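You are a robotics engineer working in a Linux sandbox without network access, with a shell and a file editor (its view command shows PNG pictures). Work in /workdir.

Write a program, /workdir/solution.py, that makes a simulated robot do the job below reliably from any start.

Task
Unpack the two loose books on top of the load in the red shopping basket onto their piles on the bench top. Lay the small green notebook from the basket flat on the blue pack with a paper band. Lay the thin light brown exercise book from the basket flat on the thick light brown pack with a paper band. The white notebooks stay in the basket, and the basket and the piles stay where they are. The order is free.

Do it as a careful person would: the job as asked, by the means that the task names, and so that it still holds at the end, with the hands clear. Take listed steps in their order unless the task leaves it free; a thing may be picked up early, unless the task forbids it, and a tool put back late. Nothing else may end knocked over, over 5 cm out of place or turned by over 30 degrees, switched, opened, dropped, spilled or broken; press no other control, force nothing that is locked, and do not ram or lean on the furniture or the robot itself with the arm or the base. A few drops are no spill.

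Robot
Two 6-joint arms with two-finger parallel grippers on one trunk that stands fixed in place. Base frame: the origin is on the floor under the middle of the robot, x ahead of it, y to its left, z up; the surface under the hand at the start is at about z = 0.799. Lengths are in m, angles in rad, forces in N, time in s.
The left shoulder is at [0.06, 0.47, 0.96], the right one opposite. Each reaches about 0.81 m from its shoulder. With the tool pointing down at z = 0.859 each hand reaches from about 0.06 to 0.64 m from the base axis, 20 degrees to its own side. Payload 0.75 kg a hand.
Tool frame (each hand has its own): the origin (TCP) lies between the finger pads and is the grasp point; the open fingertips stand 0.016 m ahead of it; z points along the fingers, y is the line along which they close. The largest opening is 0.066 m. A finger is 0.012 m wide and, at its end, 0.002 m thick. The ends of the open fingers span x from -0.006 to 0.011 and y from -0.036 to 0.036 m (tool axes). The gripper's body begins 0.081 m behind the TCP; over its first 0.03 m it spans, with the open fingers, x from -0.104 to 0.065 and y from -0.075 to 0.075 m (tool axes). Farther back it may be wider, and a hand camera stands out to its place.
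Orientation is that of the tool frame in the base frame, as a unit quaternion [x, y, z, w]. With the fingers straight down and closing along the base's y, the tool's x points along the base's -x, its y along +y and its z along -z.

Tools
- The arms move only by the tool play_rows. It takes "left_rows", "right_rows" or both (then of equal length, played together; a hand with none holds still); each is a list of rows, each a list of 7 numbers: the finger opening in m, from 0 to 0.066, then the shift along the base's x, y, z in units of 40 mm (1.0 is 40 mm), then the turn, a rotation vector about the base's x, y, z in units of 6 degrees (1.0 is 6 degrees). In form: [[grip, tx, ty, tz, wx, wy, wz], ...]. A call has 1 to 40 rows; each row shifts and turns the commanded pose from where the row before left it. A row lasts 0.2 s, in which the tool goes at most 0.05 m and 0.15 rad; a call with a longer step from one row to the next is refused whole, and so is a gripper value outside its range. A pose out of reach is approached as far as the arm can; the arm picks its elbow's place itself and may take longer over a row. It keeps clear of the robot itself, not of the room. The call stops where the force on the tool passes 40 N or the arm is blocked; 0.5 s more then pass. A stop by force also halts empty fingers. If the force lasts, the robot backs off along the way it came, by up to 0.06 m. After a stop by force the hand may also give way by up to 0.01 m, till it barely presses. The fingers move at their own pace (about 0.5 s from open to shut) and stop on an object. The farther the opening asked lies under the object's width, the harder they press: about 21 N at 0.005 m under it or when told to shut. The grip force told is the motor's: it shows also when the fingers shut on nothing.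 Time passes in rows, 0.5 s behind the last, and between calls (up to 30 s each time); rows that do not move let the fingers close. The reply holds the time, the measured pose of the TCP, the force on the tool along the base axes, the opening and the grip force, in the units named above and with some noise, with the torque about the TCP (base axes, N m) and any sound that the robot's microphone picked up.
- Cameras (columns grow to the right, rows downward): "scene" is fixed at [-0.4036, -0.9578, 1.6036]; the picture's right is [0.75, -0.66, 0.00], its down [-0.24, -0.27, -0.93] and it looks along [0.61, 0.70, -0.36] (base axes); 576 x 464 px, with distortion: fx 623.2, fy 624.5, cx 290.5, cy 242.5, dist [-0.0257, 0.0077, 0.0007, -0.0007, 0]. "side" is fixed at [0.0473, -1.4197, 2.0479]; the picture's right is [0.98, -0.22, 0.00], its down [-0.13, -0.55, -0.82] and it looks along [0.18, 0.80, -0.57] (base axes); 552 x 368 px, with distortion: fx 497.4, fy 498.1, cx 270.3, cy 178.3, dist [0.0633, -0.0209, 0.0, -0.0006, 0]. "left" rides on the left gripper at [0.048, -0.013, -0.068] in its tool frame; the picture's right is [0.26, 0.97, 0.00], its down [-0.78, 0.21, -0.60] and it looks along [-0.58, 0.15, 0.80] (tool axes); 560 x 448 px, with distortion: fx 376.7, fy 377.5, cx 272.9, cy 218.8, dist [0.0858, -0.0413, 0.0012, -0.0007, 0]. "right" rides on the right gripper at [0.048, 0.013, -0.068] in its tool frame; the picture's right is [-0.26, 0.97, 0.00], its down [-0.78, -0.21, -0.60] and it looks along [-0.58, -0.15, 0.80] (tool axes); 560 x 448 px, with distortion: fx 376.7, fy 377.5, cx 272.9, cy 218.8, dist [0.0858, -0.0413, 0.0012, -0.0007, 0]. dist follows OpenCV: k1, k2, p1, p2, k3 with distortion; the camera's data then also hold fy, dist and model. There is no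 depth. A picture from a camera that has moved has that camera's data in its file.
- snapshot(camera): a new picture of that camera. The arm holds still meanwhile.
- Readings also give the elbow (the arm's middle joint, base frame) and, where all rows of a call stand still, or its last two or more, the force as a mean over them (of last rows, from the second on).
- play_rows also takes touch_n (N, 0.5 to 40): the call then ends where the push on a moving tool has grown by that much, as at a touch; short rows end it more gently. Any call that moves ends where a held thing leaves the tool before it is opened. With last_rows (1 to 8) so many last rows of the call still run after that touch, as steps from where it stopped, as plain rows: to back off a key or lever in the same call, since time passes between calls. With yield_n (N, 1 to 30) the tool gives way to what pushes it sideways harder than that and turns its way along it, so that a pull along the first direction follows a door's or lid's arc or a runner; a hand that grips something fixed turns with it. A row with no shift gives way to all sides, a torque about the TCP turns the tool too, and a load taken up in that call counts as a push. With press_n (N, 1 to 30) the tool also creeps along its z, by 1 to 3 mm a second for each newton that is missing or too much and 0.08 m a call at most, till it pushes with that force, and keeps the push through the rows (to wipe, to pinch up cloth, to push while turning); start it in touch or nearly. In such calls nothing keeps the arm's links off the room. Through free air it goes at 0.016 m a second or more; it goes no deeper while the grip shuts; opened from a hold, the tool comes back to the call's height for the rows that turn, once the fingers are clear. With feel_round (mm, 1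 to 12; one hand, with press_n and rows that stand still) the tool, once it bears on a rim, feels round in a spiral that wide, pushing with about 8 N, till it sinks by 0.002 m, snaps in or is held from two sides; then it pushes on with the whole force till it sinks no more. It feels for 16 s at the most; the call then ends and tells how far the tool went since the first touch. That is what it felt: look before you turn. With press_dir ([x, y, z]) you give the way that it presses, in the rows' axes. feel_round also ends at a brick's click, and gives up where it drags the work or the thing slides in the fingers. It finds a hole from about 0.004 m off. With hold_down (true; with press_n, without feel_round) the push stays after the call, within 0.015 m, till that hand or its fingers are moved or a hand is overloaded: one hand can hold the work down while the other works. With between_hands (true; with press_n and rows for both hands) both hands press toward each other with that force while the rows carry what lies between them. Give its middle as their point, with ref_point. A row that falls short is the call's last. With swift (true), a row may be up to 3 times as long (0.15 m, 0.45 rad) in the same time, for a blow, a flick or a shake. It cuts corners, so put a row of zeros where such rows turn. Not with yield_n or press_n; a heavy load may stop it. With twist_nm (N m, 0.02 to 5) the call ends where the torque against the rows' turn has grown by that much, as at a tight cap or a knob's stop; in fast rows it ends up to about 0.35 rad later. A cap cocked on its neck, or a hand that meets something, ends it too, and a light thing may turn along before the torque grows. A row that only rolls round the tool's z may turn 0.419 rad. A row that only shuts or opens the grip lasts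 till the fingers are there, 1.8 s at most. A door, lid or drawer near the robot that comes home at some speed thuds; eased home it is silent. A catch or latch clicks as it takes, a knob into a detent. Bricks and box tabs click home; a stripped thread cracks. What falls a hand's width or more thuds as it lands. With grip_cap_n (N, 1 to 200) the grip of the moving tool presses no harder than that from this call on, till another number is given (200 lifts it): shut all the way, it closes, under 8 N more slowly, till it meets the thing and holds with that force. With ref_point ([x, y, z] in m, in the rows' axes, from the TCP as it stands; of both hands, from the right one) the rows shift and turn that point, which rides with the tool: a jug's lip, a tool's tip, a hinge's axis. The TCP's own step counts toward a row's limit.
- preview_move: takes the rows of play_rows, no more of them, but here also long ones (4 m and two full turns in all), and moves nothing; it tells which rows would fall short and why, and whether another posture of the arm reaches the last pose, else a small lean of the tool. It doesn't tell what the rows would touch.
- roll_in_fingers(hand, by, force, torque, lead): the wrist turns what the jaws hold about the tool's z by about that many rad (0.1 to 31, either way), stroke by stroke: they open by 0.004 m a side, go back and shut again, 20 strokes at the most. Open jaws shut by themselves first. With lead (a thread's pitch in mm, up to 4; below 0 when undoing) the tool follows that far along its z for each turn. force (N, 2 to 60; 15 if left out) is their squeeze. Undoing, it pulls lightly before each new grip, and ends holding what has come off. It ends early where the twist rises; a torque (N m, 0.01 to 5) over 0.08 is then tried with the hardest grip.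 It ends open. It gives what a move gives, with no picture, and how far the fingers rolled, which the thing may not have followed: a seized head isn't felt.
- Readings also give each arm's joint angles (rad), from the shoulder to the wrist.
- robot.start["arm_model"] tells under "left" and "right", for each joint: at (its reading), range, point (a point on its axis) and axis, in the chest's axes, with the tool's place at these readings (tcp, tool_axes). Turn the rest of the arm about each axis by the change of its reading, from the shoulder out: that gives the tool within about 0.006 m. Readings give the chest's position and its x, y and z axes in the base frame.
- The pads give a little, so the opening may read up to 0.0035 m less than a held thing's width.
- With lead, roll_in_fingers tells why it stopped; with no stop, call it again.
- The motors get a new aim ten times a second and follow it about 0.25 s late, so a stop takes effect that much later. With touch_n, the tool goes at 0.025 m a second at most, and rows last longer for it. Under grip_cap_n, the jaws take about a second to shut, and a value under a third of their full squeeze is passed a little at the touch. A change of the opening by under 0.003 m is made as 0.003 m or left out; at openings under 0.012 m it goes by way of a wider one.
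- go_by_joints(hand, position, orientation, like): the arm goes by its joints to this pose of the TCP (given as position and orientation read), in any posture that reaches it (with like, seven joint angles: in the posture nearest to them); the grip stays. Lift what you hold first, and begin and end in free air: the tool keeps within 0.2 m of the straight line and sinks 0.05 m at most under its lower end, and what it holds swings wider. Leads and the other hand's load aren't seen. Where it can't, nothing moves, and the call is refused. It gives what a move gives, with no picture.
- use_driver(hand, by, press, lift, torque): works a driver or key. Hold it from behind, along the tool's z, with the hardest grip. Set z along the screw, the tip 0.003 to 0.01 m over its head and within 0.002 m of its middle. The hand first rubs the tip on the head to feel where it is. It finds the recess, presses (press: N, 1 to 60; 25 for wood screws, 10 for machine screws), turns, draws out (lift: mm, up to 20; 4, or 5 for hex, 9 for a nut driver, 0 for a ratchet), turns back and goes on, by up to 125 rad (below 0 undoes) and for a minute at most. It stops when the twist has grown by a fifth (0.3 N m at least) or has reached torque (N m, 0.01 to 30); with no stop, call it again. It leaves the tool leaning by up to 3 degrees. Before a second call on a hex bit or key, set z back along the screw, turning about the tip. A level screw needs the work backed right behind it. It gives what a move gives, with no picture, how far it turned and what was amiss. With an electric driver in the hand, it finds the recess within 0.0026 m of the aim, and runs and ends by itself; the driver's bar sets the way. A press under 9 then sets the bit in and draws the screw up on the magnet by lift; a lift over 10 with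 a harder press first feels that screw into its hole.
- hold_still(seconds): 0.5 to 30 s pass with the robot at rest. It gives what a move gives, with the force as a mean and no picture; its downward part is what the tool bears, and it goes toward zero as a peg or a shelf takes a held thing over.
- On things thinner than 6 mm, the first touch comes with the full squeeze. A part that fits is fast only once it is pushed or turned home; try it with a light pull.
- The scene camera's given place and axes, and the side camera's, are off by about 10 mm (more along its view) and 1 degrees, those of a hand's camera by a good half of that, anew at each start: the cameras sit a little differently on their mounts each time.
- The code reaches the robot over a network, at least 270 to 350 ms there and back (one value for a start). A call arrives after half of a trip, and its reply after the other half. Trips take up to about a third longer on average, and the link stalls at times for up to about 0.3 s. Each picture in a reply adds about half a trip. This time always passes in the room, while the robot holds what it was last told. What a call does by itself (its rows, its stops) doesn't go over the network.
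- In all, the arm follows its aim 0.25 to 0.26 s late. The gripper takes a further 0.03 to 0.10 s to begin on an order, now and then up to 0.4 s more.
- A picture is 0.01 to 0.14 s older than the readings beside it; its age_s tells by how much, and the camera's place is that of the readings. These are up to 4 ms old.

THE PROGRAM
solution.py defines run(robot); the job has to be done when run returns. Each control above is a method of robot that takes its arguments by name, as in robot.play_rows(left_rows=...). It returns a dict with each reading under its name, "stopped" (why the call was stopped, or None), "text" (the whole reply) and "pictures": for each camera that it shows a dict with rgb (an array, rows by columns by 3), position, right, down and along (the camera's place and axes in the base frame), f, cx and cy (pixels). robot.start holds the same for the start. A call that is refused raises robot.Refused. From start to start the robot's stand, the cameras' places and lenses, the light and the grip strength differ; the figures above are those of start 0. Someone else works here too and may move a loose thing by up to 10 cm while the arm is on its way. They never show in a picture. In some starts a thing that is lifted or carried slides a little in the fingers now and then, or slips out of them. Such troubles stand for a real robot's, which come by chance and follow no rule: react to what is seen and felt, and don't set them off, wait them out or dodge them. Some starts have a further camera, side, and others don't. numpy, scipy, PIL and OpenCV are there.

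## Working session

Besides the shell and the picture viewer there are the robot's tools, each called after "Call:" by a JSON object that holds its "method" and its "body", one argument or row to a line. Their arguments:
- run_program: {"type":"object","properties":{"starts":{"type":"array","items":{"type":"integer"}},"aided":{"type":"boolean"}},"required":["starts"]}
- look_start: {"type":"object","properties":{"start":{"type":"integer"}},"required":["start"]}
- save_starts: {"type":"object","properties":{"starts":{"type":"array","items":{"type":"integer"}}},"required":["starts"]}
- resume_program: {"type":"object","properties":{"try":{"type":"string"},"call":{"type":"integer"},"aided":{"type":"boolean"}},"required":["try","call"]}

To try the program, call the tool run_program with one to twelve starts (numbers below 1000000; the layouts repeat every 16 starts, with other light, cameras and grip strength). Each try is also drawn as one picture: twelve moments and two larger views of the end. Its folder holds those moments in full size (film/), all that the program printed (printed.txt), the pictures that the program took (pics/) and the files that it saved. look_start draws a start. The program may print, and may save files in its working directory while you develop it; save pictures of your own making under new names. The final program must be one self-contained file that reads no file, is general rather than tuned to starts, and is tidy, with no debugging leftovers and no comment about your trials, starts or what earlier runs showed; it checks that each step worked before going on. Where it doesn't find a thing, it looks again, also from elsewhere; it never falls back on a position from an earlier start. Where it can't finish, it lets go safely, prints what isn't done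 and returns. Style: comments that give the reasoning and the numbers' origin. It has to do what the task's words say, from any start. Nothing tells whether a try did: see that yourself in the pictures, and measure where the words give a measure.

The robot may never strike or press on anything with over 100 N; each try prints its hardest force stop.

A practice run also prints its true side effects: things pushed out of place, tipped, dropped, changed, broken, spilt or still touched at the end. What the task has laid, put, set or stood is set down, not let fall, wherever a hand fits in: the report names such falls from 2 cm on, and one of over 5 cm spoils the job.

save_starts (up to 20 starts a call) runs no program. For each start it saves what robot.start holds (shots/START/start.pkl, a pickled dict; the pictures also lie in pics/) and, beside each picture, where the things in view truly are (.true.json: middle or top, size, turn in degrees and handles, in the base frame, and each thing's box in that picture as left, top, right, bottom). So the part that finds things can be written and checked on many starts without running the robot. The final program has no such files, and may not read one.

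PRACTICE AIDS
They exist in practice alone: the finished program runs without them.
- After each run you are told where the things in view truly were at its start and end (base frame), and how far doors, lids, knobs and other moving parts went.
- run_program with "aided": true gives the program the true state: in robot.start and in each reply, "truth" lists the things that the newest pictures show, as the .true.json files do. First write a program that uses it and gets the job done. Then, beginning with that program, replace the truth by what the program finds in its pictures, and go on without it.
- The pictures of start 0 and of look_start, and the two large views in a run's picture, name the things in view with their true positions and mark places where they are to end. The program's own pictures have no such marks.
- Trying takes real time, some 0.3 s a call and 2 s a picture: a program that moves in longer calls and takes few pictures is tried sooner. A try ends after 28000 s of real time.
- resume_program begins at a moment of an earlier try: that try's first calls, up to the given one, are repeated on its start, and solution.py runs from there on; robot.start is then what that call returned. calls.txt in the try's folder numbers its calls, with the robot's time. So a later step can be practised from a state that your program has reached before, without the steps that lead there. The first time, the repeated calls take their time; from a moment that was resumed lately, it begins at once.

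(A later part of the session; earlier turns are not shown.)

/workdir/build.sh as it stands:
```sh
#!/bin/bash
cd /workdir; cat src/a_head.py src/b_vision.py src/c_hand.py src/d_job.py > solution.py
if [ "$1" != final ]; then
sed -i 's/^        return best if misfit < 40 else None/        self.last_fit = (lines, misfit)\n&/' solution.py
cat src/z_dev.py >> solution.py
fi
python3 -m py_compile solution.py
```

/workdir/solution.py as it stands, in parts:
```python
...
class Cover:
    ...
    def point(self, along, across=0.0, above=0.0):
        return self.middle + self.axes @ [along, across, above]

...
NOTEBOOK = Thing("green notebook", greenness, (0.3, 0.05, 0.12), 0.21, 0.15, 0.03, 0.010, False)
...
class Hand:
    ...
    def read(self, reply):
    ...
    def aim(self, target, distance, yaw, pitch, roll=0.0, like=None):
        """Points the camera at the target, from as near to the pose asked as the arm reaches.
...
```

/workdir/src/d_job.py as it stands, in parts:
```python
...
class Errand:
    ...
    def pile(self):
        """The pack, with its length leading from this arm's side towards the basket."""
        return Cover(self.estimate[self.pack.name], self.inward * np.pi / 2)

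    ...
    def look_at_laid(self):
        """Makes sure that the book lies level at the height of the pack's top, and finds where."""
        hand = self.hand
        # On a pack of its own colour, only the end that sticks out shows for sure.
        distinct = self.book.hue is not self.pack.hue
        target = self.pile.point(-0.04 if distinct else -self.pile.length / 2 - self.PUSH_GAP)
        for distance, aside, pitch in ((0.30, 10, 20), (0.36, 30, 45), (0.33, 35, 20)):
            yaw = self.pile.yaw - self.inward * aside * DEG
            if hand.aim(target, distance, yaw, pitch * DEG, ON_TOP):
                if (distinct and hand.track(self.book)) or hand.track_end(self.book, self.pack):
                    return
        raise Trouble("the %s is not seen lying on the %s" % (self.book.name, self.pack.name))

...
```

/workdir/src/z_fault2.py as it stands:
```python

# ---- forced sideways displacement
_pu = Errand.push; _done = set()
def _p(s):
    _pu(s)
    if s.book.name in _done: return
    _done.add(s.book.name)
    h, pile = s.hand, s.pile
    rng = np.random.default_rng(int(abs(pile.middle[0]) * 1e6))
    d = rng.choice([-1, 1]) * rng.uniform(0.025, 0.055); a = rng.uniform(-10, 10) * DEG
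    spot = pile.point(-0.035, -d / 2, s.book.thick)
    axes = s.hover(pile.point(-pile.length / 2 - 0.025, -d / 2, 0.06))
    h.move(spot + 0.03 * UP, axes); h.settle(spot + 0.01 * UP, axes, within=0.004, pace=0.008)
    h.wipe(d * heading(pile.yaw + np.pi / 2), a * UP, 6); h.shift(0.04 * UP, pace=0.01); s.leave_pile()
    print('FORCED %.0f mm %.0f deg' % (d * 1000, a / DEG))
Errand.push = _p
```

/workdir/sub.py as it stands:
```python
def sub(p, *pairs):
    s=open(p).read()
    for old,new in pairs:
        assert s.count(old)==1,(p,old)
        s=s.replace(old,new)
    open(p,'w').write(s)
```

Call:
{"method": "run_program", "body": {
  "starts": [210,301,303,307]
}}

```text
start 210: the program ran to its end; ended at 262 s after 146 calls; force stops 0; side effects: none; picture: runs/032_start210/film.png
truly, at the start (base frame, m): small plain notebook middle [0.533, 0.015, 1.185], turned -97.0 degrees; small notebook pack of six middle [0.465, -0.289, 0.92], turned -7.0 degrees; exercise book middle [0.553, 0.012, 1.178], turned -97.0 degrees; exercise book pack of six middle [0.538, 0.336, 0.895], turned -97.0 degrees; notebook pack of five middle [0.485, -0.292, 0.883], turned -97.0 degrees; notebook pack of five middle [0.485, -0.292, 0.848], turned -97.0 degrees; notebook pack of four middle [0.561, 0.354, 0.855], turned -7.0 degrees; bench basket pull handle middle [0.654, 0.29, 1.021], turned to -0.0 degrees (shut 0.0, open 140.0); bench basket rear handle middle [0.6, -0.17, 1.157], turned to -0.0 degrees (shut 0.0, open 92.0); notebook pack of five middle [0.485, -0.292, 0.813], turned -97.0 degrees; notebook pack of four middle [0.567, 0.403, 0.815], turned -7.0 degrees; bench basket front handle middle [0.642, 0.189, 1.157], turned to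 -0.0 degrees (shut 0.0, open 92.0)
truly, at the end (base frame, m): small plain notebook middle [0.455, -0.291, 0.945], turned -8.0 degrees; small notebook pack of six middle [0.465, -0.289, 0.92], turned -7.0 degrees; exercise book middle [0.496, 0.338, 0.918], turned 176.0 degrees; exercise book pack of six middle [0.538, 0.336, 0.895], turned -97.0 degrees; bench basket rear handle middle [0.6, -0.17, 1.157], turned to -0.0 degrees (shut 0.0, open 92.0); bench basket front handle middle [0.642, 0.189, 1.157], turned to -0.0 degrees (shut 0.0, open 92.0); bench basket pull handle middle [0.654, 0.29, 1.021], turned to -0.0 degrees (shut 0.0, open 140.0); notebook pack of five middle [0.485, -0.291, 0.883], turned -97.0 degrees
truly, parts that move: bench basket pull handle turns from 0 (shut) to 140 (open) degrees: -0 at the start, -0 to -0 on the way, -0 at the end; bench basket rear handle turns from 0 (shut) to 92 (open) degrees: -0 at the start, -0 to -0 on the way, -0 at the end; bench basket front handle turns from 0 (shut) to 92 (open) degrees: -0 at the start, -0 to -0 on the way, -0 at the end; bench basket rear left wheel turns from 0 (shut) to 360 (open) degrees: -0 at the start, -0.1 to -0 on the way, -0.1 at the end; white grid notebook cover turns from 0 (shut) to 180 (open) degrees: -0 at the start, -0 to -0 on the way, -0 at the end; white ruled notebook cover turns from 0 (shut) to 180 (open) degrees: -0 at the start, -0 to -0 on the way, -0 at the end; bench basket rear right wheel turns from 0 (shut) to 360 (open) degrees: -0.1 at the start, -0.1 to -0.1 on the way, -0.1 at the end; bench basket front left wheel turns from 0 (shut) to 360 (open) degrees: -0.1 at the start, -0.1 to -0.1 on the way, -0.1 at the end

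start 301: the program ran to its end; ended at 255 s after 150 calls; force stops 0; side effects: none; picture: runs/032_start301/film.png
truly, at the start (base frame, m): small plain notebook middle [0.532, 0.014, 1.188], turned -95.0 degrees; small notebook pack of six middle [0.47, -0.292, 0.922], turned -5.0 degrees; exercise book middle [0.552, 0.012, 1.18], turned -95.0 degrees; exercise book pack of six middle [0.531, 0.335, 0.897], turned -95.0 degrees; notebook pack of five middle [0.49, -0.294, 0.885], turned -95.0 degrees; notebook pack of five middle [0.49, -0.294, 0.85], turned -95.0 degrees; notebook pack of four middle [0.552, 0.353, 0.857], turned -5.0 degrees; bench basket pull handle middle [0.647, 0.291, 1.023], turned to -0.0 degrees (shut 0.0, open 140.0); bench basket rear handle middle [0.603, -0.17, 1.159], turned to -0.0 degrees (shut 0.0, open 92.0); notebook pack of five middle [0.49, -0.294, 0.815], turned -95.0 degrees; notebook pack of four middle [0.557, 0.403, 0.817], turned -5.0 degrees; bench basket front handle middle [0.637, 0.191, 1.159], turned to -0.0 degrees (shut 0.0, open 92.0)
truly, at the end (base frame, m): small plain notebook middle [0.459, -0.289, 0.947], turned -5.0 degrees; small notebook pack of six middle [0.471, -0.291, 0.922], turned -5.0 degrees; exercise book middle [0.514, 0.331, 0.92], turned 174.0 degrees; exercise book pack of six middle [0.531, 0.335, 0.897], turned -95.0 degrees; bench basket front handle middle [0.637, 0.191, 1.159], turned to -0.0 degrees (shut 0.0, open 92.0); bench basket pull handle middle [0.647, 0.292, 1.023], turned to -0.0 degrees (shut 0.0, open 140.0); bench basket rear handle middle [0.603, -0.17, 1.159], turned to -0.0 degrees (shut 0.0, open 92.0); notebook pack of five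 middle [0.49, -0.293, 0.885], turned -95.0 degrees
truly, parts that move: bench basket pull handle turns from 0 (shut) to 140 (open) degrees: -0 at the start, -0 to -0 on the way, -0 at the end; bench basket rear handle turns from 0 (shut) to 92 (open) degrees: -0 at the start, -0 to -0 on the way, -0 at the end; bench basket front handle turns from 0 (shut) to 92 (open) degrees: -0 at the start, -0 to -0 on the way, -0 at the end; bench basket rear left wheel turns from 0 (shut) to 360 (open) degrees: -0 at the start, -0.4 to -0 on the way, -0.4 at the end; white grid notebook cover turns from 0 (shut) to 180 (open) degrees: -0 at the start, -0 to -0 on the way, -0 at the end; white ruled notebook cover turns from 0 (shut) to 180 (open) degrees: -0 at the start, -0 to -0 on the way, -0 at the end; bench basket rear right wheel turns from 0 (shut) to 360 (open) degrees: -0 at the start, -0.4 to -0 on the way, -0.4 at the end; bench basket front left wheel turns from 0 (shut) to 360 (open) degrees: -0.4 at the start, -0.4 to -0.4 on the way, -0.4 at the end

start 303: the program ran to its end; ended at 263 s after 151 calls; force stops 0; side effects: none; picture: runs/032_start303/film.png
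truly, at the start (base frame, m): small plain notebook middle [0.494, 0.003, 1.182], turned -92.0 degrees; small notebook pack of six middle [0.449, -0.306, 0.917], turned -2.0 degrees; exercise book middle [0.514, 0.002, 1.175], turned -92.0 degrees; exercise book pack of six middle [0.476, 0.324, 0.892], turned -92.0 degrees; notebook pack of five middle [0.469, -0.307, 0.879], turned -92.0 degrees; bench basket pull handle middle [0.594, 0.286, 1.017], turned to -0.0 degrees (shut 0.0, open 140.0); notebook pack of four middle [0.497, 0.343, 0.852], turned -2.0 degrees; notebook pack of five middle [0.469, -0.307, 0.844], turned -92.0 degrees; bench basket rear handle middle [0.574, -0.177, 1.154], turned to -0.0 degrees (shut 0.0, open 92.0); notebook pack of four middle [0.499, 0.393, 0.812], turned -2.0 degrees; bench basket front handle middle [0.59, 0.185, 1.154], turned to -0.0 degrees (shut 0.0, open 92.0); notebook pack of five middle [0.469, -0.307, 0.809], turned -92.0 degrees
truly, at the end (base frame, m): small plain notebook middle [0.445, -0.31, 0.942], turned -2.0 degrees; small notebook pack of six middle [0.449, -0.305, 0.917], turned -2.0 degrees; exercise book middle [0.476, 0.32, 0.914], turned 178.0 degrees; exercise book pack of six middle [0.476, 0.324, 0.892], turned -92.0 degrees; bench basket rear handle middle [0.574, -0.177, 1.154], turned to -0.0 degrees (shut 0.0, open 92.0); bench basket pull handle middle [0.594, 0.286, 1.017], turned to -0.0 degrees (shut 0.0, open 140.0); bench basket front handle middle [0.59, 0.185, 1.154], turned to -0.0 degrees (shut 0.0, open 92.0); notebook pack of five middle [0.469, -0.306, 0.879], turned -92.0 degrees
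truly, parts that move: bench basket pull handle turns from 0 (shut) to 140 (open) degrees: -0 at the start, -0 to -0 on the way, -0 at the end; bench basket rear handle turns from 0 (shut) to 92 (open) degrees: -0 at the start, -0 to -0 on the way, -0 at the end; bench basket front handle turns from 0 (shut) to 92 (open) degrees: -0 at the start, -0 to -0 on the way, -0 at the end; bench basket rear left wheel turns from 0 (shut) to 360 (open) degrees: -0 at the start, -0 to -0 on the way, -0 at the end; white grid notebook cover turns from 0 (shut) to 180 (open) degrees: -0 at the start, -0 to -0 on the way, -0 at the end; bench basket rear right wheel turns from 0 (shut) to 360 (open) degrees: -0 at the start, -0 to -0 on the way, -0 at the end; bench basket front left wheel turns from 0 (shut) to 360 (open) degrees: -0 at the start, -0 to -0 on the way, -0 at the end; bench basket front right wheel turns from 0 (shut) to 360 (open) degrees: -0 at the start, -0 to -0 on the way, -0 at the end

start 307: the program ran to its end; ended at 274 s after 153 calls; force stops 0; side effects: none; picture: runs/032_start307/film.png
truly, at the start (base frame, m): small plain notebook middle [0.494, -0.008, 1.198], turned -96.0 degrees; small notebook pack of six middle [0.441, -0.319, 0.932], turned -6.0 degrees; exercise book middle [0.526, -0.006, 1.19], turned -96.0 degrees; exercise book pack of six middle [0.501, 0.308, 0.907], turned -96.0 degrees; notebook pack of five middle [0.461, -0.321, 0.895], turned -96.0 degrees; notebook pack of five middle [0.461, -0.321, 0.86], turned -96.0 degrees; bench basket rear handle middle [0.573, -0.197, 1.169], turned to -0.0 degrees (shut 0.0, open 92.0); notebook pack of four middle [0.523, 0.326, 0.867], turned -6.0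 degrees; bench basket pull handle middle [0.618, 0.264, 1.033], turned to -0.0 degrees (shut 0.0, open 140.0); notebook pack of five middle [0.461, -0.321, 0.825], turned -96.0 degrees; notebook pack of four middle [0.528, 0.376, 0.827], turned -6.0 degrees; bench basket front handle middle [0.608, 0.163, 1.169], turned to -0.0 degrees (shut 0.0, open 92.0); bench basket rear left wheel middle [0.426, -0.18, 0.838], turned to -0.0 degrees (shut 0.0, open 360.0)
truly, at the end (base frame, m): small plain notebook middle [0.453, -0.322, 0.957], turned -7.0 degrees; small notebook pack of six middle [0.441, -0.318, 0.932], turned -6.0 degrees; exercise book middle [0.508, 0.301, 0.93], turned 175.0 degrees; exercise book pack of six middle [0.501, 0.308, 0.907], turned -95.0 degrees; bench basket rear handle middle [0.573, -0.197, 1.169], turned to -0.0 degrees (shut 0.0, open 92.0); notebook pack of five middle [0.461, -0.32, 0.895], turned -96.0 degrees; bench basket pull handle middle [0.618, 0.264, 1.033], turned to -0.0 degrees (shut 0.0, open 140.0); bench basket front handle middle [0.608, 0.164, 1.169], turned to -0.0 degrees (shut 0.0, open 92.0); notebook pack of five middle [0.461, -0.321, 0.86], turned -96.0 degrees; notebook pack of four middle [0.523, 0.326, 0.867], turned -5.0 degrees
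truly, parts that move: bench basket rear handle turns from 0 (shut) to 92 (open) degrees: -0 at the start, -0 to -0 on the way, -0 at the end; bench basket pull handle turns from 0 (shut) to 140 (open) degrees: -0 at the start, -0 to -0 on the way, -0 at the end; bench basket front handle turns from 0 (shut) to 92 (open) degrees: -0 at the start, -0 to -0 on the way, -0 at the end; bench basket rear left wheel turns from 0 (shut) to 360 (open) degrees: -0 at the start, -0.2 to -0 on the way, -0.2 at the end; white grid notebook cover turns from 0 (shut) to 180 (open) degrees: -0 at the start, -0 to -0 on the way, -0 at the end; white ruled notebook cover turns from 0 (shut) to 180 (open) degrees: -0 at the start, -0 to -0 on the way, -0 at the end; bench basket rear right wheel turns from 0 (shut) to 360 (open) degrees: -0 at the start, -0.2 to -0 on the way, -0.2 at the end; bench basket front left wheel turns from 0 (shut) to 360 (open) degrees: -0.2 at the start, -0.2 to -0.2 on the way, -0.2 at the end
```

```bash
cd /workdir && for r in runs/032_*; do echo "== $r"; grep -E 'OFFSET|FAIL|Trouble|Error|FORCED|STOP' $r/out.txt | tr -s ' ' | cut -c1-150; done
```

```text
== runs/032_start210
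 OFFSET green [-74. -4.] yaw 0
FORCED 45 mm -3 deg
 OFFSET green [-5. 29.] yaw -6
 OFFSET green [-1. 7.] yaw -1
 OFFSET exerc [-44. -0.] yaw -0
FORCED -52 mm 8 deg
 OFFSET exerc [ 5. -0.] yaw -1
== runs/032_start301
 OFFSET green [-64. -3.] yaw 1
FORCED 46 mm -8 deg
 OFFSET green [-5. 27.] yaw -5
 OFFSET green [0. 9.] yaw -0
 OFFSET exerc [-28. 11.] yaw 2
FORCED -31 mm -2 deg
 OFFSET exerc [2. 5.] yaw -1
== runs/032_start303
 OFFSET green [-73. -5.] yaw -2
FORCED 27 mm 6 deg
 OFFSET green [-8. 20.] yaw 4
 OFFSET green [-5. 3.] yaw 0
 OFFSET exerc [-45. 6.] yaw 2
FORCED -39 mm 1 deg
 OFFSET exerc [ 2. -32.] yaw 1
 OFFSET exerc [ 5. -0.] yaw 0
== runs/032_start307
 OFFSET green [-74. -1.] yaw -0
FORCED -31 mm -2 deg
 OFFSET green [ 1. -21.] yaw 2
 OFFSET green [ -1. -10.] yaw -1
 OFFSET exerc [-42. 0.] yaw -0
FORCED 51 mm 2 deg
 OFFSET exerc [ 5. 47.] yaw 0
 OFFSET exerc [7. 6.] yaw 1
```

```bash
cd /workdir && python3 - <<'E'
import cv2,numpy as np,glob
fs=[sorted(glob.glob('runs/032_start%d/fit_*.png'%s))[k] for s,k in ((210,-1),(301,-1),(303,-2))]
print(fs)
cv2.imwrite('m.png',np.hstack([cv2.imread(f) for f in fs]))
E
```

```text
['runs/032_start210/fit_145.png', 'runs/032_start301/fit_149.png', 'runs/032_start303/fit_141.png']
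```

View /workdir/m.png

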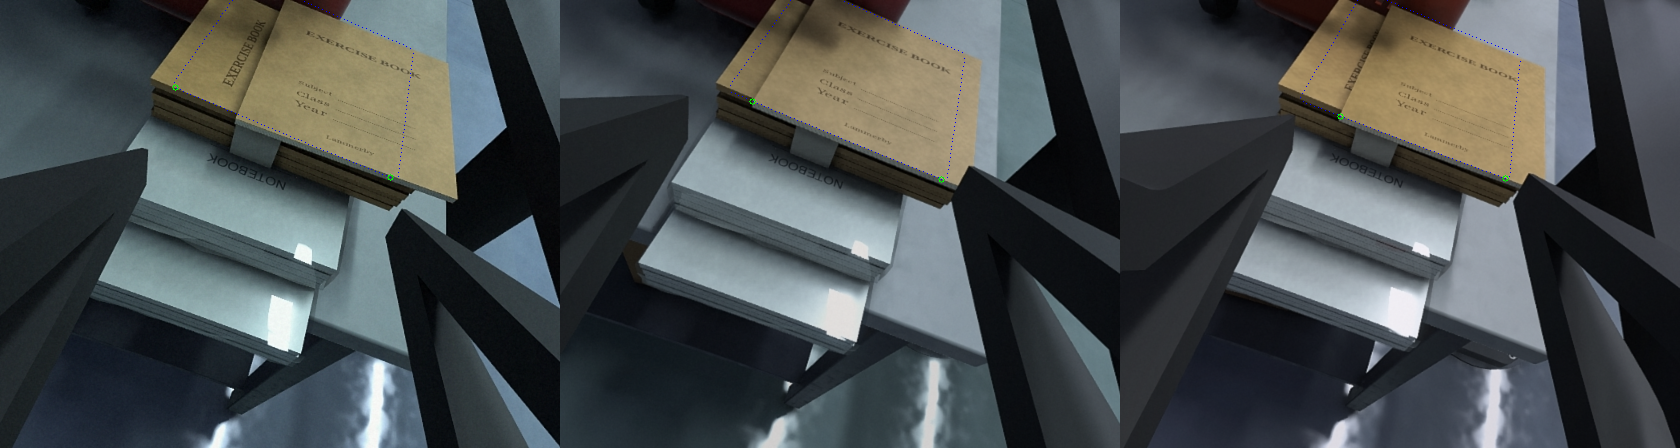

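```bash
cd /workdir && python3 - <<'E'
from sub import sub
sub('src/d_job.py',
('''        # On a pack of its own colour, only the end that sticks out shows for sure.
        distinct = self.book.hue is not self.pack.hue
        target = self.pile.point(-0.04 if distinct else -self.pile.length / 2 - self.PUSH_GAP)
        for distance, aside, pitch in ((0.30, 10, 20), (0.36, 30, 45), (0.33, 35, 20)):
''','''        distinct = self.book.hue is not self.pack.hue
        # On a pack of its own colour, only the end that sticks out shows for sure. A steep view
        # parts it from the pack's edge, and an aim short of it keeps the fingers from hiding it.
        along, usual = (-0.04, 20) if distinct else (-self.pile.length / 2 - 0.04, 50)
        for distance, aside, pitch in ((0.30, 10, usual), (0.36, 30, 45), (0.33, 35, usual)):
'''),
('''hand.aim(target, distance''','''hand.aim(self.pile.point(along), distance'''))
s=open('src/z_fault2.py').read()
s=s.replace("    if s.book.name in _done: return","    if s.book.name in _done or s.book is NOTEBOOK: return").replace("rng.choice([-1, 1])","rng.choice([-1, -1, 1])")
open('src/z_fault3.py','w').write(s)
E
bash build.sh; cat src/z_fault3.py >> solution.py
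```

```text
(no output)
```

Call:
{"method": "run_program", "body": {
  "starts": [210,301,208,312]
}}

```text
start 210: the program ran to its end; ended at 237 s after 134 calls; force stops 0; side effects: none; picture: runs/033_start210/film.png
truly, at the start (base frame, m): small plain notebook middle [0.533, 0.015, 1.185], turned -97.0 degrees; small notebook pack of six middle [0.465, -0.289, 0.92], turned -7.0 degrees; exercise book middle [0.553, 0.012, 1.178], turned -97.0 degrees; exercise book pack of six middle [0.538, 0.336, 0.895], turned -97.0 degrees; notebook pack of five middle [0.485, -0.292, 0.883], turned -97.0 degrees; notebook pack of five middle [0.485, -0.292, 0.848], turned -97.0 degrees; notebook pack of four middle [0.561, 0.354, 0.855], turned -7.0 degrees; bench basket pull handle middle [0.654, 0.29, 1.021], turned to -0.0 degrees (shut 0.0, open 140.0); bench basket rear handle middle [0.6, -0.17, 1.157], turned to -0.0 degrees (shut 0.0, open 92.0); notebook pack of five middle [0.485, -0.292, 0.813], turned -97.0 degrees; notebook pack of four middle [0.567, 0.403, 0.815], turned -7.0 degrees; bench basket front handle middle [0.642, 0.189, 1.157], turned to -0.0 degrees (shut 0.0, open 92.0)
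truly, at the end (base frame, m): small plain notebook middle [0.467, -0.298, 0.945], turned -7.0 degrees; small notebook pack of six middle [0.465, -0.289, 0.92], turned -7.0 degrees; exercise book middle [0.536, 0.332, 0.918], turned 172.0 degrees; exercise book pack of six middle [0.539, 0.336, 0.895], turned -97.0 degrees; bench basket rear handle middle [0.6, -0.17, 1.157], turned to -0.0 degrees (shut 0.0, open 92.0); bench basket pull handle middle [0.654, 0.29, 1.021], turned to -0.0 degrees (shut 0.0, open 140.0); bench basket front handle middle [0.642, 0.189, 1.157], turned to -0.0 degrees (shut 0.0, open 92.0); notebook pack of five middle [0.485, -0.292, 0.883], turned -97.0 degrees
truly, parts that move: bench basket pull handle turns from 0 (shut) to 140 (open) degrees: -0 at the start, -0 to -0 on the way, -0 at the end; bench basket rear handle turns from 0 (shut) to 92 (open) degrees: -0 at the start, -0 to -0 on the way, -0 at the end; bench basket front handle turns from 0 (shut) to 92 (open) degrees: -0 at the start, -0 to -0 on the way, -0 at the end; bench basket rear left wheel turns from 0 (shut) to 360 (open) degrees: -0 at the start, -0 to -0 on the way, -0 at the end; white grid notebook cover turns from 0 (shut) to 180 (open) degrees: -0 at the start, -0 to -0 on the way, -0 at the end; white ruled notebook cover turns from 0 (shut) to 180 (open) degrees: -0 at the start, -0 to -0 on the way, -0 at the end; bench basket front left wheel turns from 0 (shut) to 360 (open) degrees: -0 at the start, -0 to -0 on the way, -0 at the end; bench basket front right wheel turns from 0 (shut) to 360 (open) degrees: -0 at the start, -0 to -0 on the way, -0 at the end

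start 301: the program ran to its end; ended at 235 s after 139 calls; force stops 0; side effects: none; picture: runs/033_start301/film.png
truly, at the start (base frame, m): small plain notebook middle [0.532, 0.014, 1.188], turned -95.0 degrees; small notebook pack of six middle [0.47, -0.292, 0.922], turned -5.0 degrees; exercise book middle [0.552, 0.012, 1.18], turned -95.0 degrees; exercise book pack of six middle [0.531, 0.335, 0.897], turned -95.0 degrees; notebook pack of five middle [0.49, -0.294, 0.885], turned -95.0 degrees; notebook pack of five middle [0.49, -0.294, 0.85], turned -95.0 degrees; notebook pack of four middle [0.552, 0.353, 0.857], turned -5.0 degrees; bench basket pull handle middle [0.647, 0.291, 1.023], turned to -0.0 degrees (shut 0.0, open 140.0); bench basket rear handle middle [0.603, -0.17, 1.159], turned to -0.0 degrees (shut 0.0, open 92.0); notebook pack of five middle [0.49, -0.294, 0.815], turned -95.0 degrees; notebook pack of four middle [0.557, 0.403, 0.817], turned -5.0 degrees; bench basket front handle middle [0.637, 0.191, 1.159], turned to -0.0 degrees (shut 0.0, open 92.0)
truly, at the end (base frame, m): small plain notebook middle [0.469, -0.298, 0.947], turned -5.0 degrees; small notebook pack of six middle [0.47, -0.292, 0.922], turned -5.0 degrees; exercise book middle [0.536, 0.33, 0.92], turned 174.0 degrees; exercise book pack of six middle [0.531, 0.335, 0.897], turned -95.0 degrees; bench basket pull handle middle [0.647, 0.291, 1.023], turned to -0.0 degrees (shut 0.0, open 140.0); bench basket front handle middle [0.637, 0.191, 1.159], turned to -0.0 degrees (shut 0.0, open 92.0); bench basket rear handle middle [0.603, -0.17, 1.159], turned to -0.0 degrees (shut 0.0, open 92.0); notebook pack of five middle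 [0.49, -0.294, 0.885], turned -95.0 degrees
truly, parts that move: bench basket pull handle turns from 0 (shut) to 140 (open) degrees: -0 at the start, -0 to -0 on the way, -0 at the end; bench basket rear handle turns from 0 (shut) to 92 (open) degrees: -0 at the start, -0 to -0 on the way, -0 at the end; bench basket front handle turns from 0 (shut) to 92 (open) degrees: -0 at the start, -0 to -0 on the way, -0 at the end; bench basket rear left wheel turns from 0 (shut) to 360 (open) degrees: -0 at the start, -0 to -0 on the way, -0 at the end; white grid notebook cover turns from 0 (shut) to 180 (open) degrees: -0 at the start, -0 to -0 on the way, -0 at the end; white ruled notebook cover turns from 0 (shut) to 180 (open) degrees: -0 at the start, -0 to -0 on the way, -0 at the end; bench basket rear right wheel turns from 0 (shut) to 360 (open) degrees: -0 at the start, -0 to -0 on the way, -0 at the end; bench basket front left wheel turns from 0 (shut) to 360 (open) degrees: -0 at the start, -0 to -0 on the way, -0 at the end

start 208: the program ran to its end; ended at 238 s after 137 calls; force stops 0; side effects: none; picture: runs/033_start208/film.png
truly, at the start (base frame, m): small plain notebook middle [0.442, -0.024, 1.189], turned -90.0 degrees; small notebook pack of six middle [0.411, -0.334, 0.924], turned 0.0 degrees; exercise book middle [0.462, -0.023, 1.182], turned -90.0 degrees; exercise book pack of six middle [0.41, 0.296, 0.899], turned -90.0 degrees; notebook pack of five middle [0.431, -0.334, 0.887], turned -90.0 degrees; bench basket pull handle middle [0.53, 0.264, 1.025], turned to -0.0 degrees (shut 0.0, open 140.0); bench basket rear handle middle [0.531, -0.199, 1.161], turned to -0.0 degrees (shut 0.0, open 92.0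); notebook pack of five middle [0.431, -0.334, 0.852], turned -90.0 degrees; notebook pack of four middle [0.43, 0.316, 0.859], turned 0.0 degrees; notebook pack of four middle [0.43, 0.366, 0.819], turned 0.0 degrees; bench basket front handle middle [0.53, 0.163, 1.161], turned to -0.0 degrees (shut 0.0, open 92.0); notebook pack of five middle [0.431, -0.334, 0.817], turned -90.0 degrees; bench basket rear left wheel middle [0.383, -0.197, 0.83], turned to -0.0 degrees (shut 0.0, open 360.0)
truly, at the end (base frame, m): small plain notebook middle [0.413, -0.34, 0.949], turned 1.0 degrees; small notebook pack of six middle [0.411, -0.333, 0.924], turned 0.0 degrees; exercise book middle [0.405, 0.287, 0.922], turned -179.0 degrees; exercise book pack of six middle [0.41, 0.296, 0.899], turned -90.0 degrees; bench basket rear handle middle [0.531, -0.199, 1.161], turned to -0.0 degrees (shut 0.0, open 92.0); bench basket pull handle middle [0.53, 0.264, 1.025], turned to -0.0 degrees (shut 0.0, open 140.0); bench basket front handle middle [0.53, 0.163, 1.161], turned to -0.0 degrees (shut 0.0, open 92.0); notebook pack of five middle [0.431, -0.333, 0.887], turned -90.0 degrees; notebook pack of four middle [0.43, 0.316, 0.859], turned 0.0 degrees; notebook pack of five middle [0.431, -0.333, 0.852], turned -90.0 degrees
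truly, parts that move: bench basket pull handle turns from 0 (shut) to 140 (open) degrees: -0 at the start, -0 to -0 on the way, -0 at the end; bench basket rear handle turns from 0 (shut) to 92 (open) degrees: -0 at the start, -0 to -0 on the way, -0 at the end; bench basket front handle turns from 0 (shut) to 92 (open) degrees: -0 at the start, -0 to -0 on the way, -0 at the end; bench basket rear left wheel turns from 0 (shut) to 360 (open) degrees: -0 at the start, -0 to -0 on the way, -0 at the end; white grid notebook cover turns from 0 (shut) to 180 (open) degrees: -0 at the start, -0 to -0 on the way, -0 at the end; bench basket rear right wheel turns from 0 (shut) to 360 (open) degrees: -0 at the start, -0 to -0 on the way, -0 at the end; bench basket front left wheel turns from 0 (shut) to 360 (open) degrees: -0 at the start, -0 to -0 on the way, -0 at the end; bench basket front right wheel turns from 0 (shut) to 360 (open) degrees: -0 at the start, -0 to -0 on the way, -0 at the end

start 312: the program ran to its end; ended at 241 s after 138 calls; force stops 0; side effects: none; picture: runs/033_start312/film.png
truly, at the start (base frame, m): small plain notebook middle [0.543, 0.012, 1.181], turned -86.0 degrees; small notebook pack of six middle [0.543, -0.304, 0.916], turned 4.0 degrees; exercise book middle [0.572, 0.009, 1.174], turned -86.0 degrees; exercise book pack of six middle [0.496, 0.324, 0.891], turned -86.0 degrees; bench basket pull handle middle [0.618, 0.3, 1.016], turned to -0.0 degrees (shut 0.0, open 140.0); notebook pack of four middle [0.515, 0.345, 0.851], turned 4.0 degrees; notebook pack of four middle [0.511, 0.395, 0.811], turned 4.0 degrees; notebook pack of five middle [0.562, -0.303, 0.878], turned -86.0 degrees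; bench basket front handle middle [0.626, 0.199, 1.153], turned to -0.0 degrees (shut 0.0, open 92.0); notebook pack of five middle [0.562, -0.303, 0.843], turned -86.0 degrees
truly, at the end (base frame, m): small plain notebook middle [0.541, -0.311, 0.941], turned 4.0 degrees; small notebook pack of six middle [0.543, -0.304, 0.916], turned 4.0 degrees; exercise book middle [0.496, 0.319, 0.914], turned -177.0 degrees; exercise book pack of six middle [0.497, 0.324, 0.891], turned -86.0 degrees; bench basket front handle middle [0.626, 0.199, 1.153], turned to -0.0 degrees (shut 0.0, open 92.0)
truly, parts that move: bench basket pull handle turns from 0 (shut) to 140 (open) degrees: -0 at the start, -0 to -0 on the way, -0 at the end; bench basket front handle turns from 0 (shut) to 92 (open) degrees: -0 at the start, -0 to -0 on the way, -0 at the end; bench basket rear handle turns from 0 (shut) to 92 (open) degrees: -0 at the start, -0 to -0 on the way, -0 at the end; white grid notebook cover turns from 0 (shut) to 180 (open) degrees: -0 at the start, -0 to -0 on the way, -0 at the end; bench basket rear right wheel turns from 0 (shut) to 360 (open) degrees: -0 at the start, -0.1 to -0 on the way, -0.1 at the end; white ruled notebook cover turns from 0 (shut) to 180 (open) degrees: -0 at the start, -0 to -0 on the way, -0 at the end; bench basket front left wheel turns from 0 (shut) to 360 (open) degrees: -0.1 at the start, -0.1 to -0.1 on the way, -0.1 at the end; bench basket front right wheel turns from 0 (shut) to 360 (open) degrees: -0.1 at the start, -0.1 to -0.1 on the way, -0.1 at the end
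```

```bash
cd /workdir && for r in runs/033_*; do echo "== $r"; grep -E 'OFFSET ex|FAIL|Trouble|Error|FORCED|STOP' $r/out.txt | tr -s ' ' | cut -c1-150; done; python3 - <<'E'
import cv2,numpy as np,glob
fs=[sorted(glob.glob('runs/033_start%d/fit_*.png'%s))[k] for s,k in ((210,-2),(301,-2),(208,-4))]
print(fs)
cv2.imwrite('m.png',np.hstack([cv2.imread(f) for f in fs]))
E
```

```text
== runs/033_start208
 OFFSET exerc [-42. 3.] yaw -0
FORCED -43 mm 3 deg
 OFFSET exerc [ 4. -33.] yaw 2
 OFFSET exerc [10. -5.] yaw 1
== runs/033_start210
 OFFSET exerc [-45. -0.] yaw -0
FORCED -37 mm -2 deg
 OFFSET exerc [ 3. -30.] yaw -1
 OFFSET exerc [ 6. -2.] yaw -1
== runs/033_start301
 OFFSET exerc [-46. 6.] yaw 2
FORCED 55 mm -6 deg
 OFFSET exerc [ 4. 60.] yaw -4
 OFFSET exerc [5. 5.] yaw -1
== runs/033_start312
 OFFSET exerc [-44. 5.] yaw -0
FORCED -39 mm -4 deg
 OFFSET exerc [ 1. -30.] yaw -2
 OFFSET exerc [ 6. -2.] yaw -1
['runs/033_start210/fit_124.png', 'runs/033_start301/fit_129.png', 'runs/033_start208/fit_111.png']
```

View /workdir/m.png

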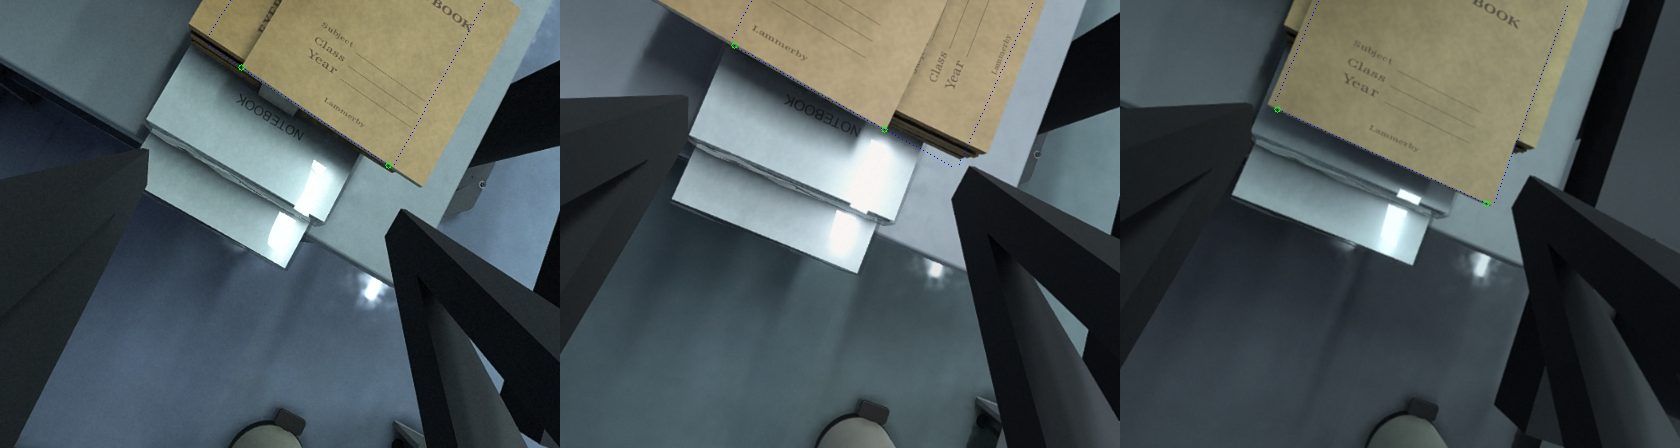

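```bash
cd /workdir && cat build.sh && bash build.sh final && wc -l solution.py && awk 'length>100{print FILENAME": "FNR}' solution.py; python -m pyflakes solution.py 2>&1 | head; cat summ.sh
```

```text
#!/bin/bash
cd /workdir; cat src/a_head.py src/b_vision.py src/c_hand.py src/d_job.py > solution.py
if [ "$1" != final ]; then
sed -i 's/^        return best if misfit < 40 else None/        self.last_fit = (lines, misfit)\n&/' solution.py
cat src/z_dev.py >> solution.py
fi
python3 -m py_compile solution.py
1198 solution.py
python3.13: No module named pyflakes
#!/bin/bash
# summ.sh RUNNUMBER
for d in runs/$1_start*; do echo "== ${d#runs/} $(grep -oE '[0-9]+ mm off' $d/out.txt | tr '\n' ' ')"; grep -E "FAIL|DIP|Trouble|STOP|Not done|heard|Error" $d/out.txt | cut -c1-110 | head -8; done
```

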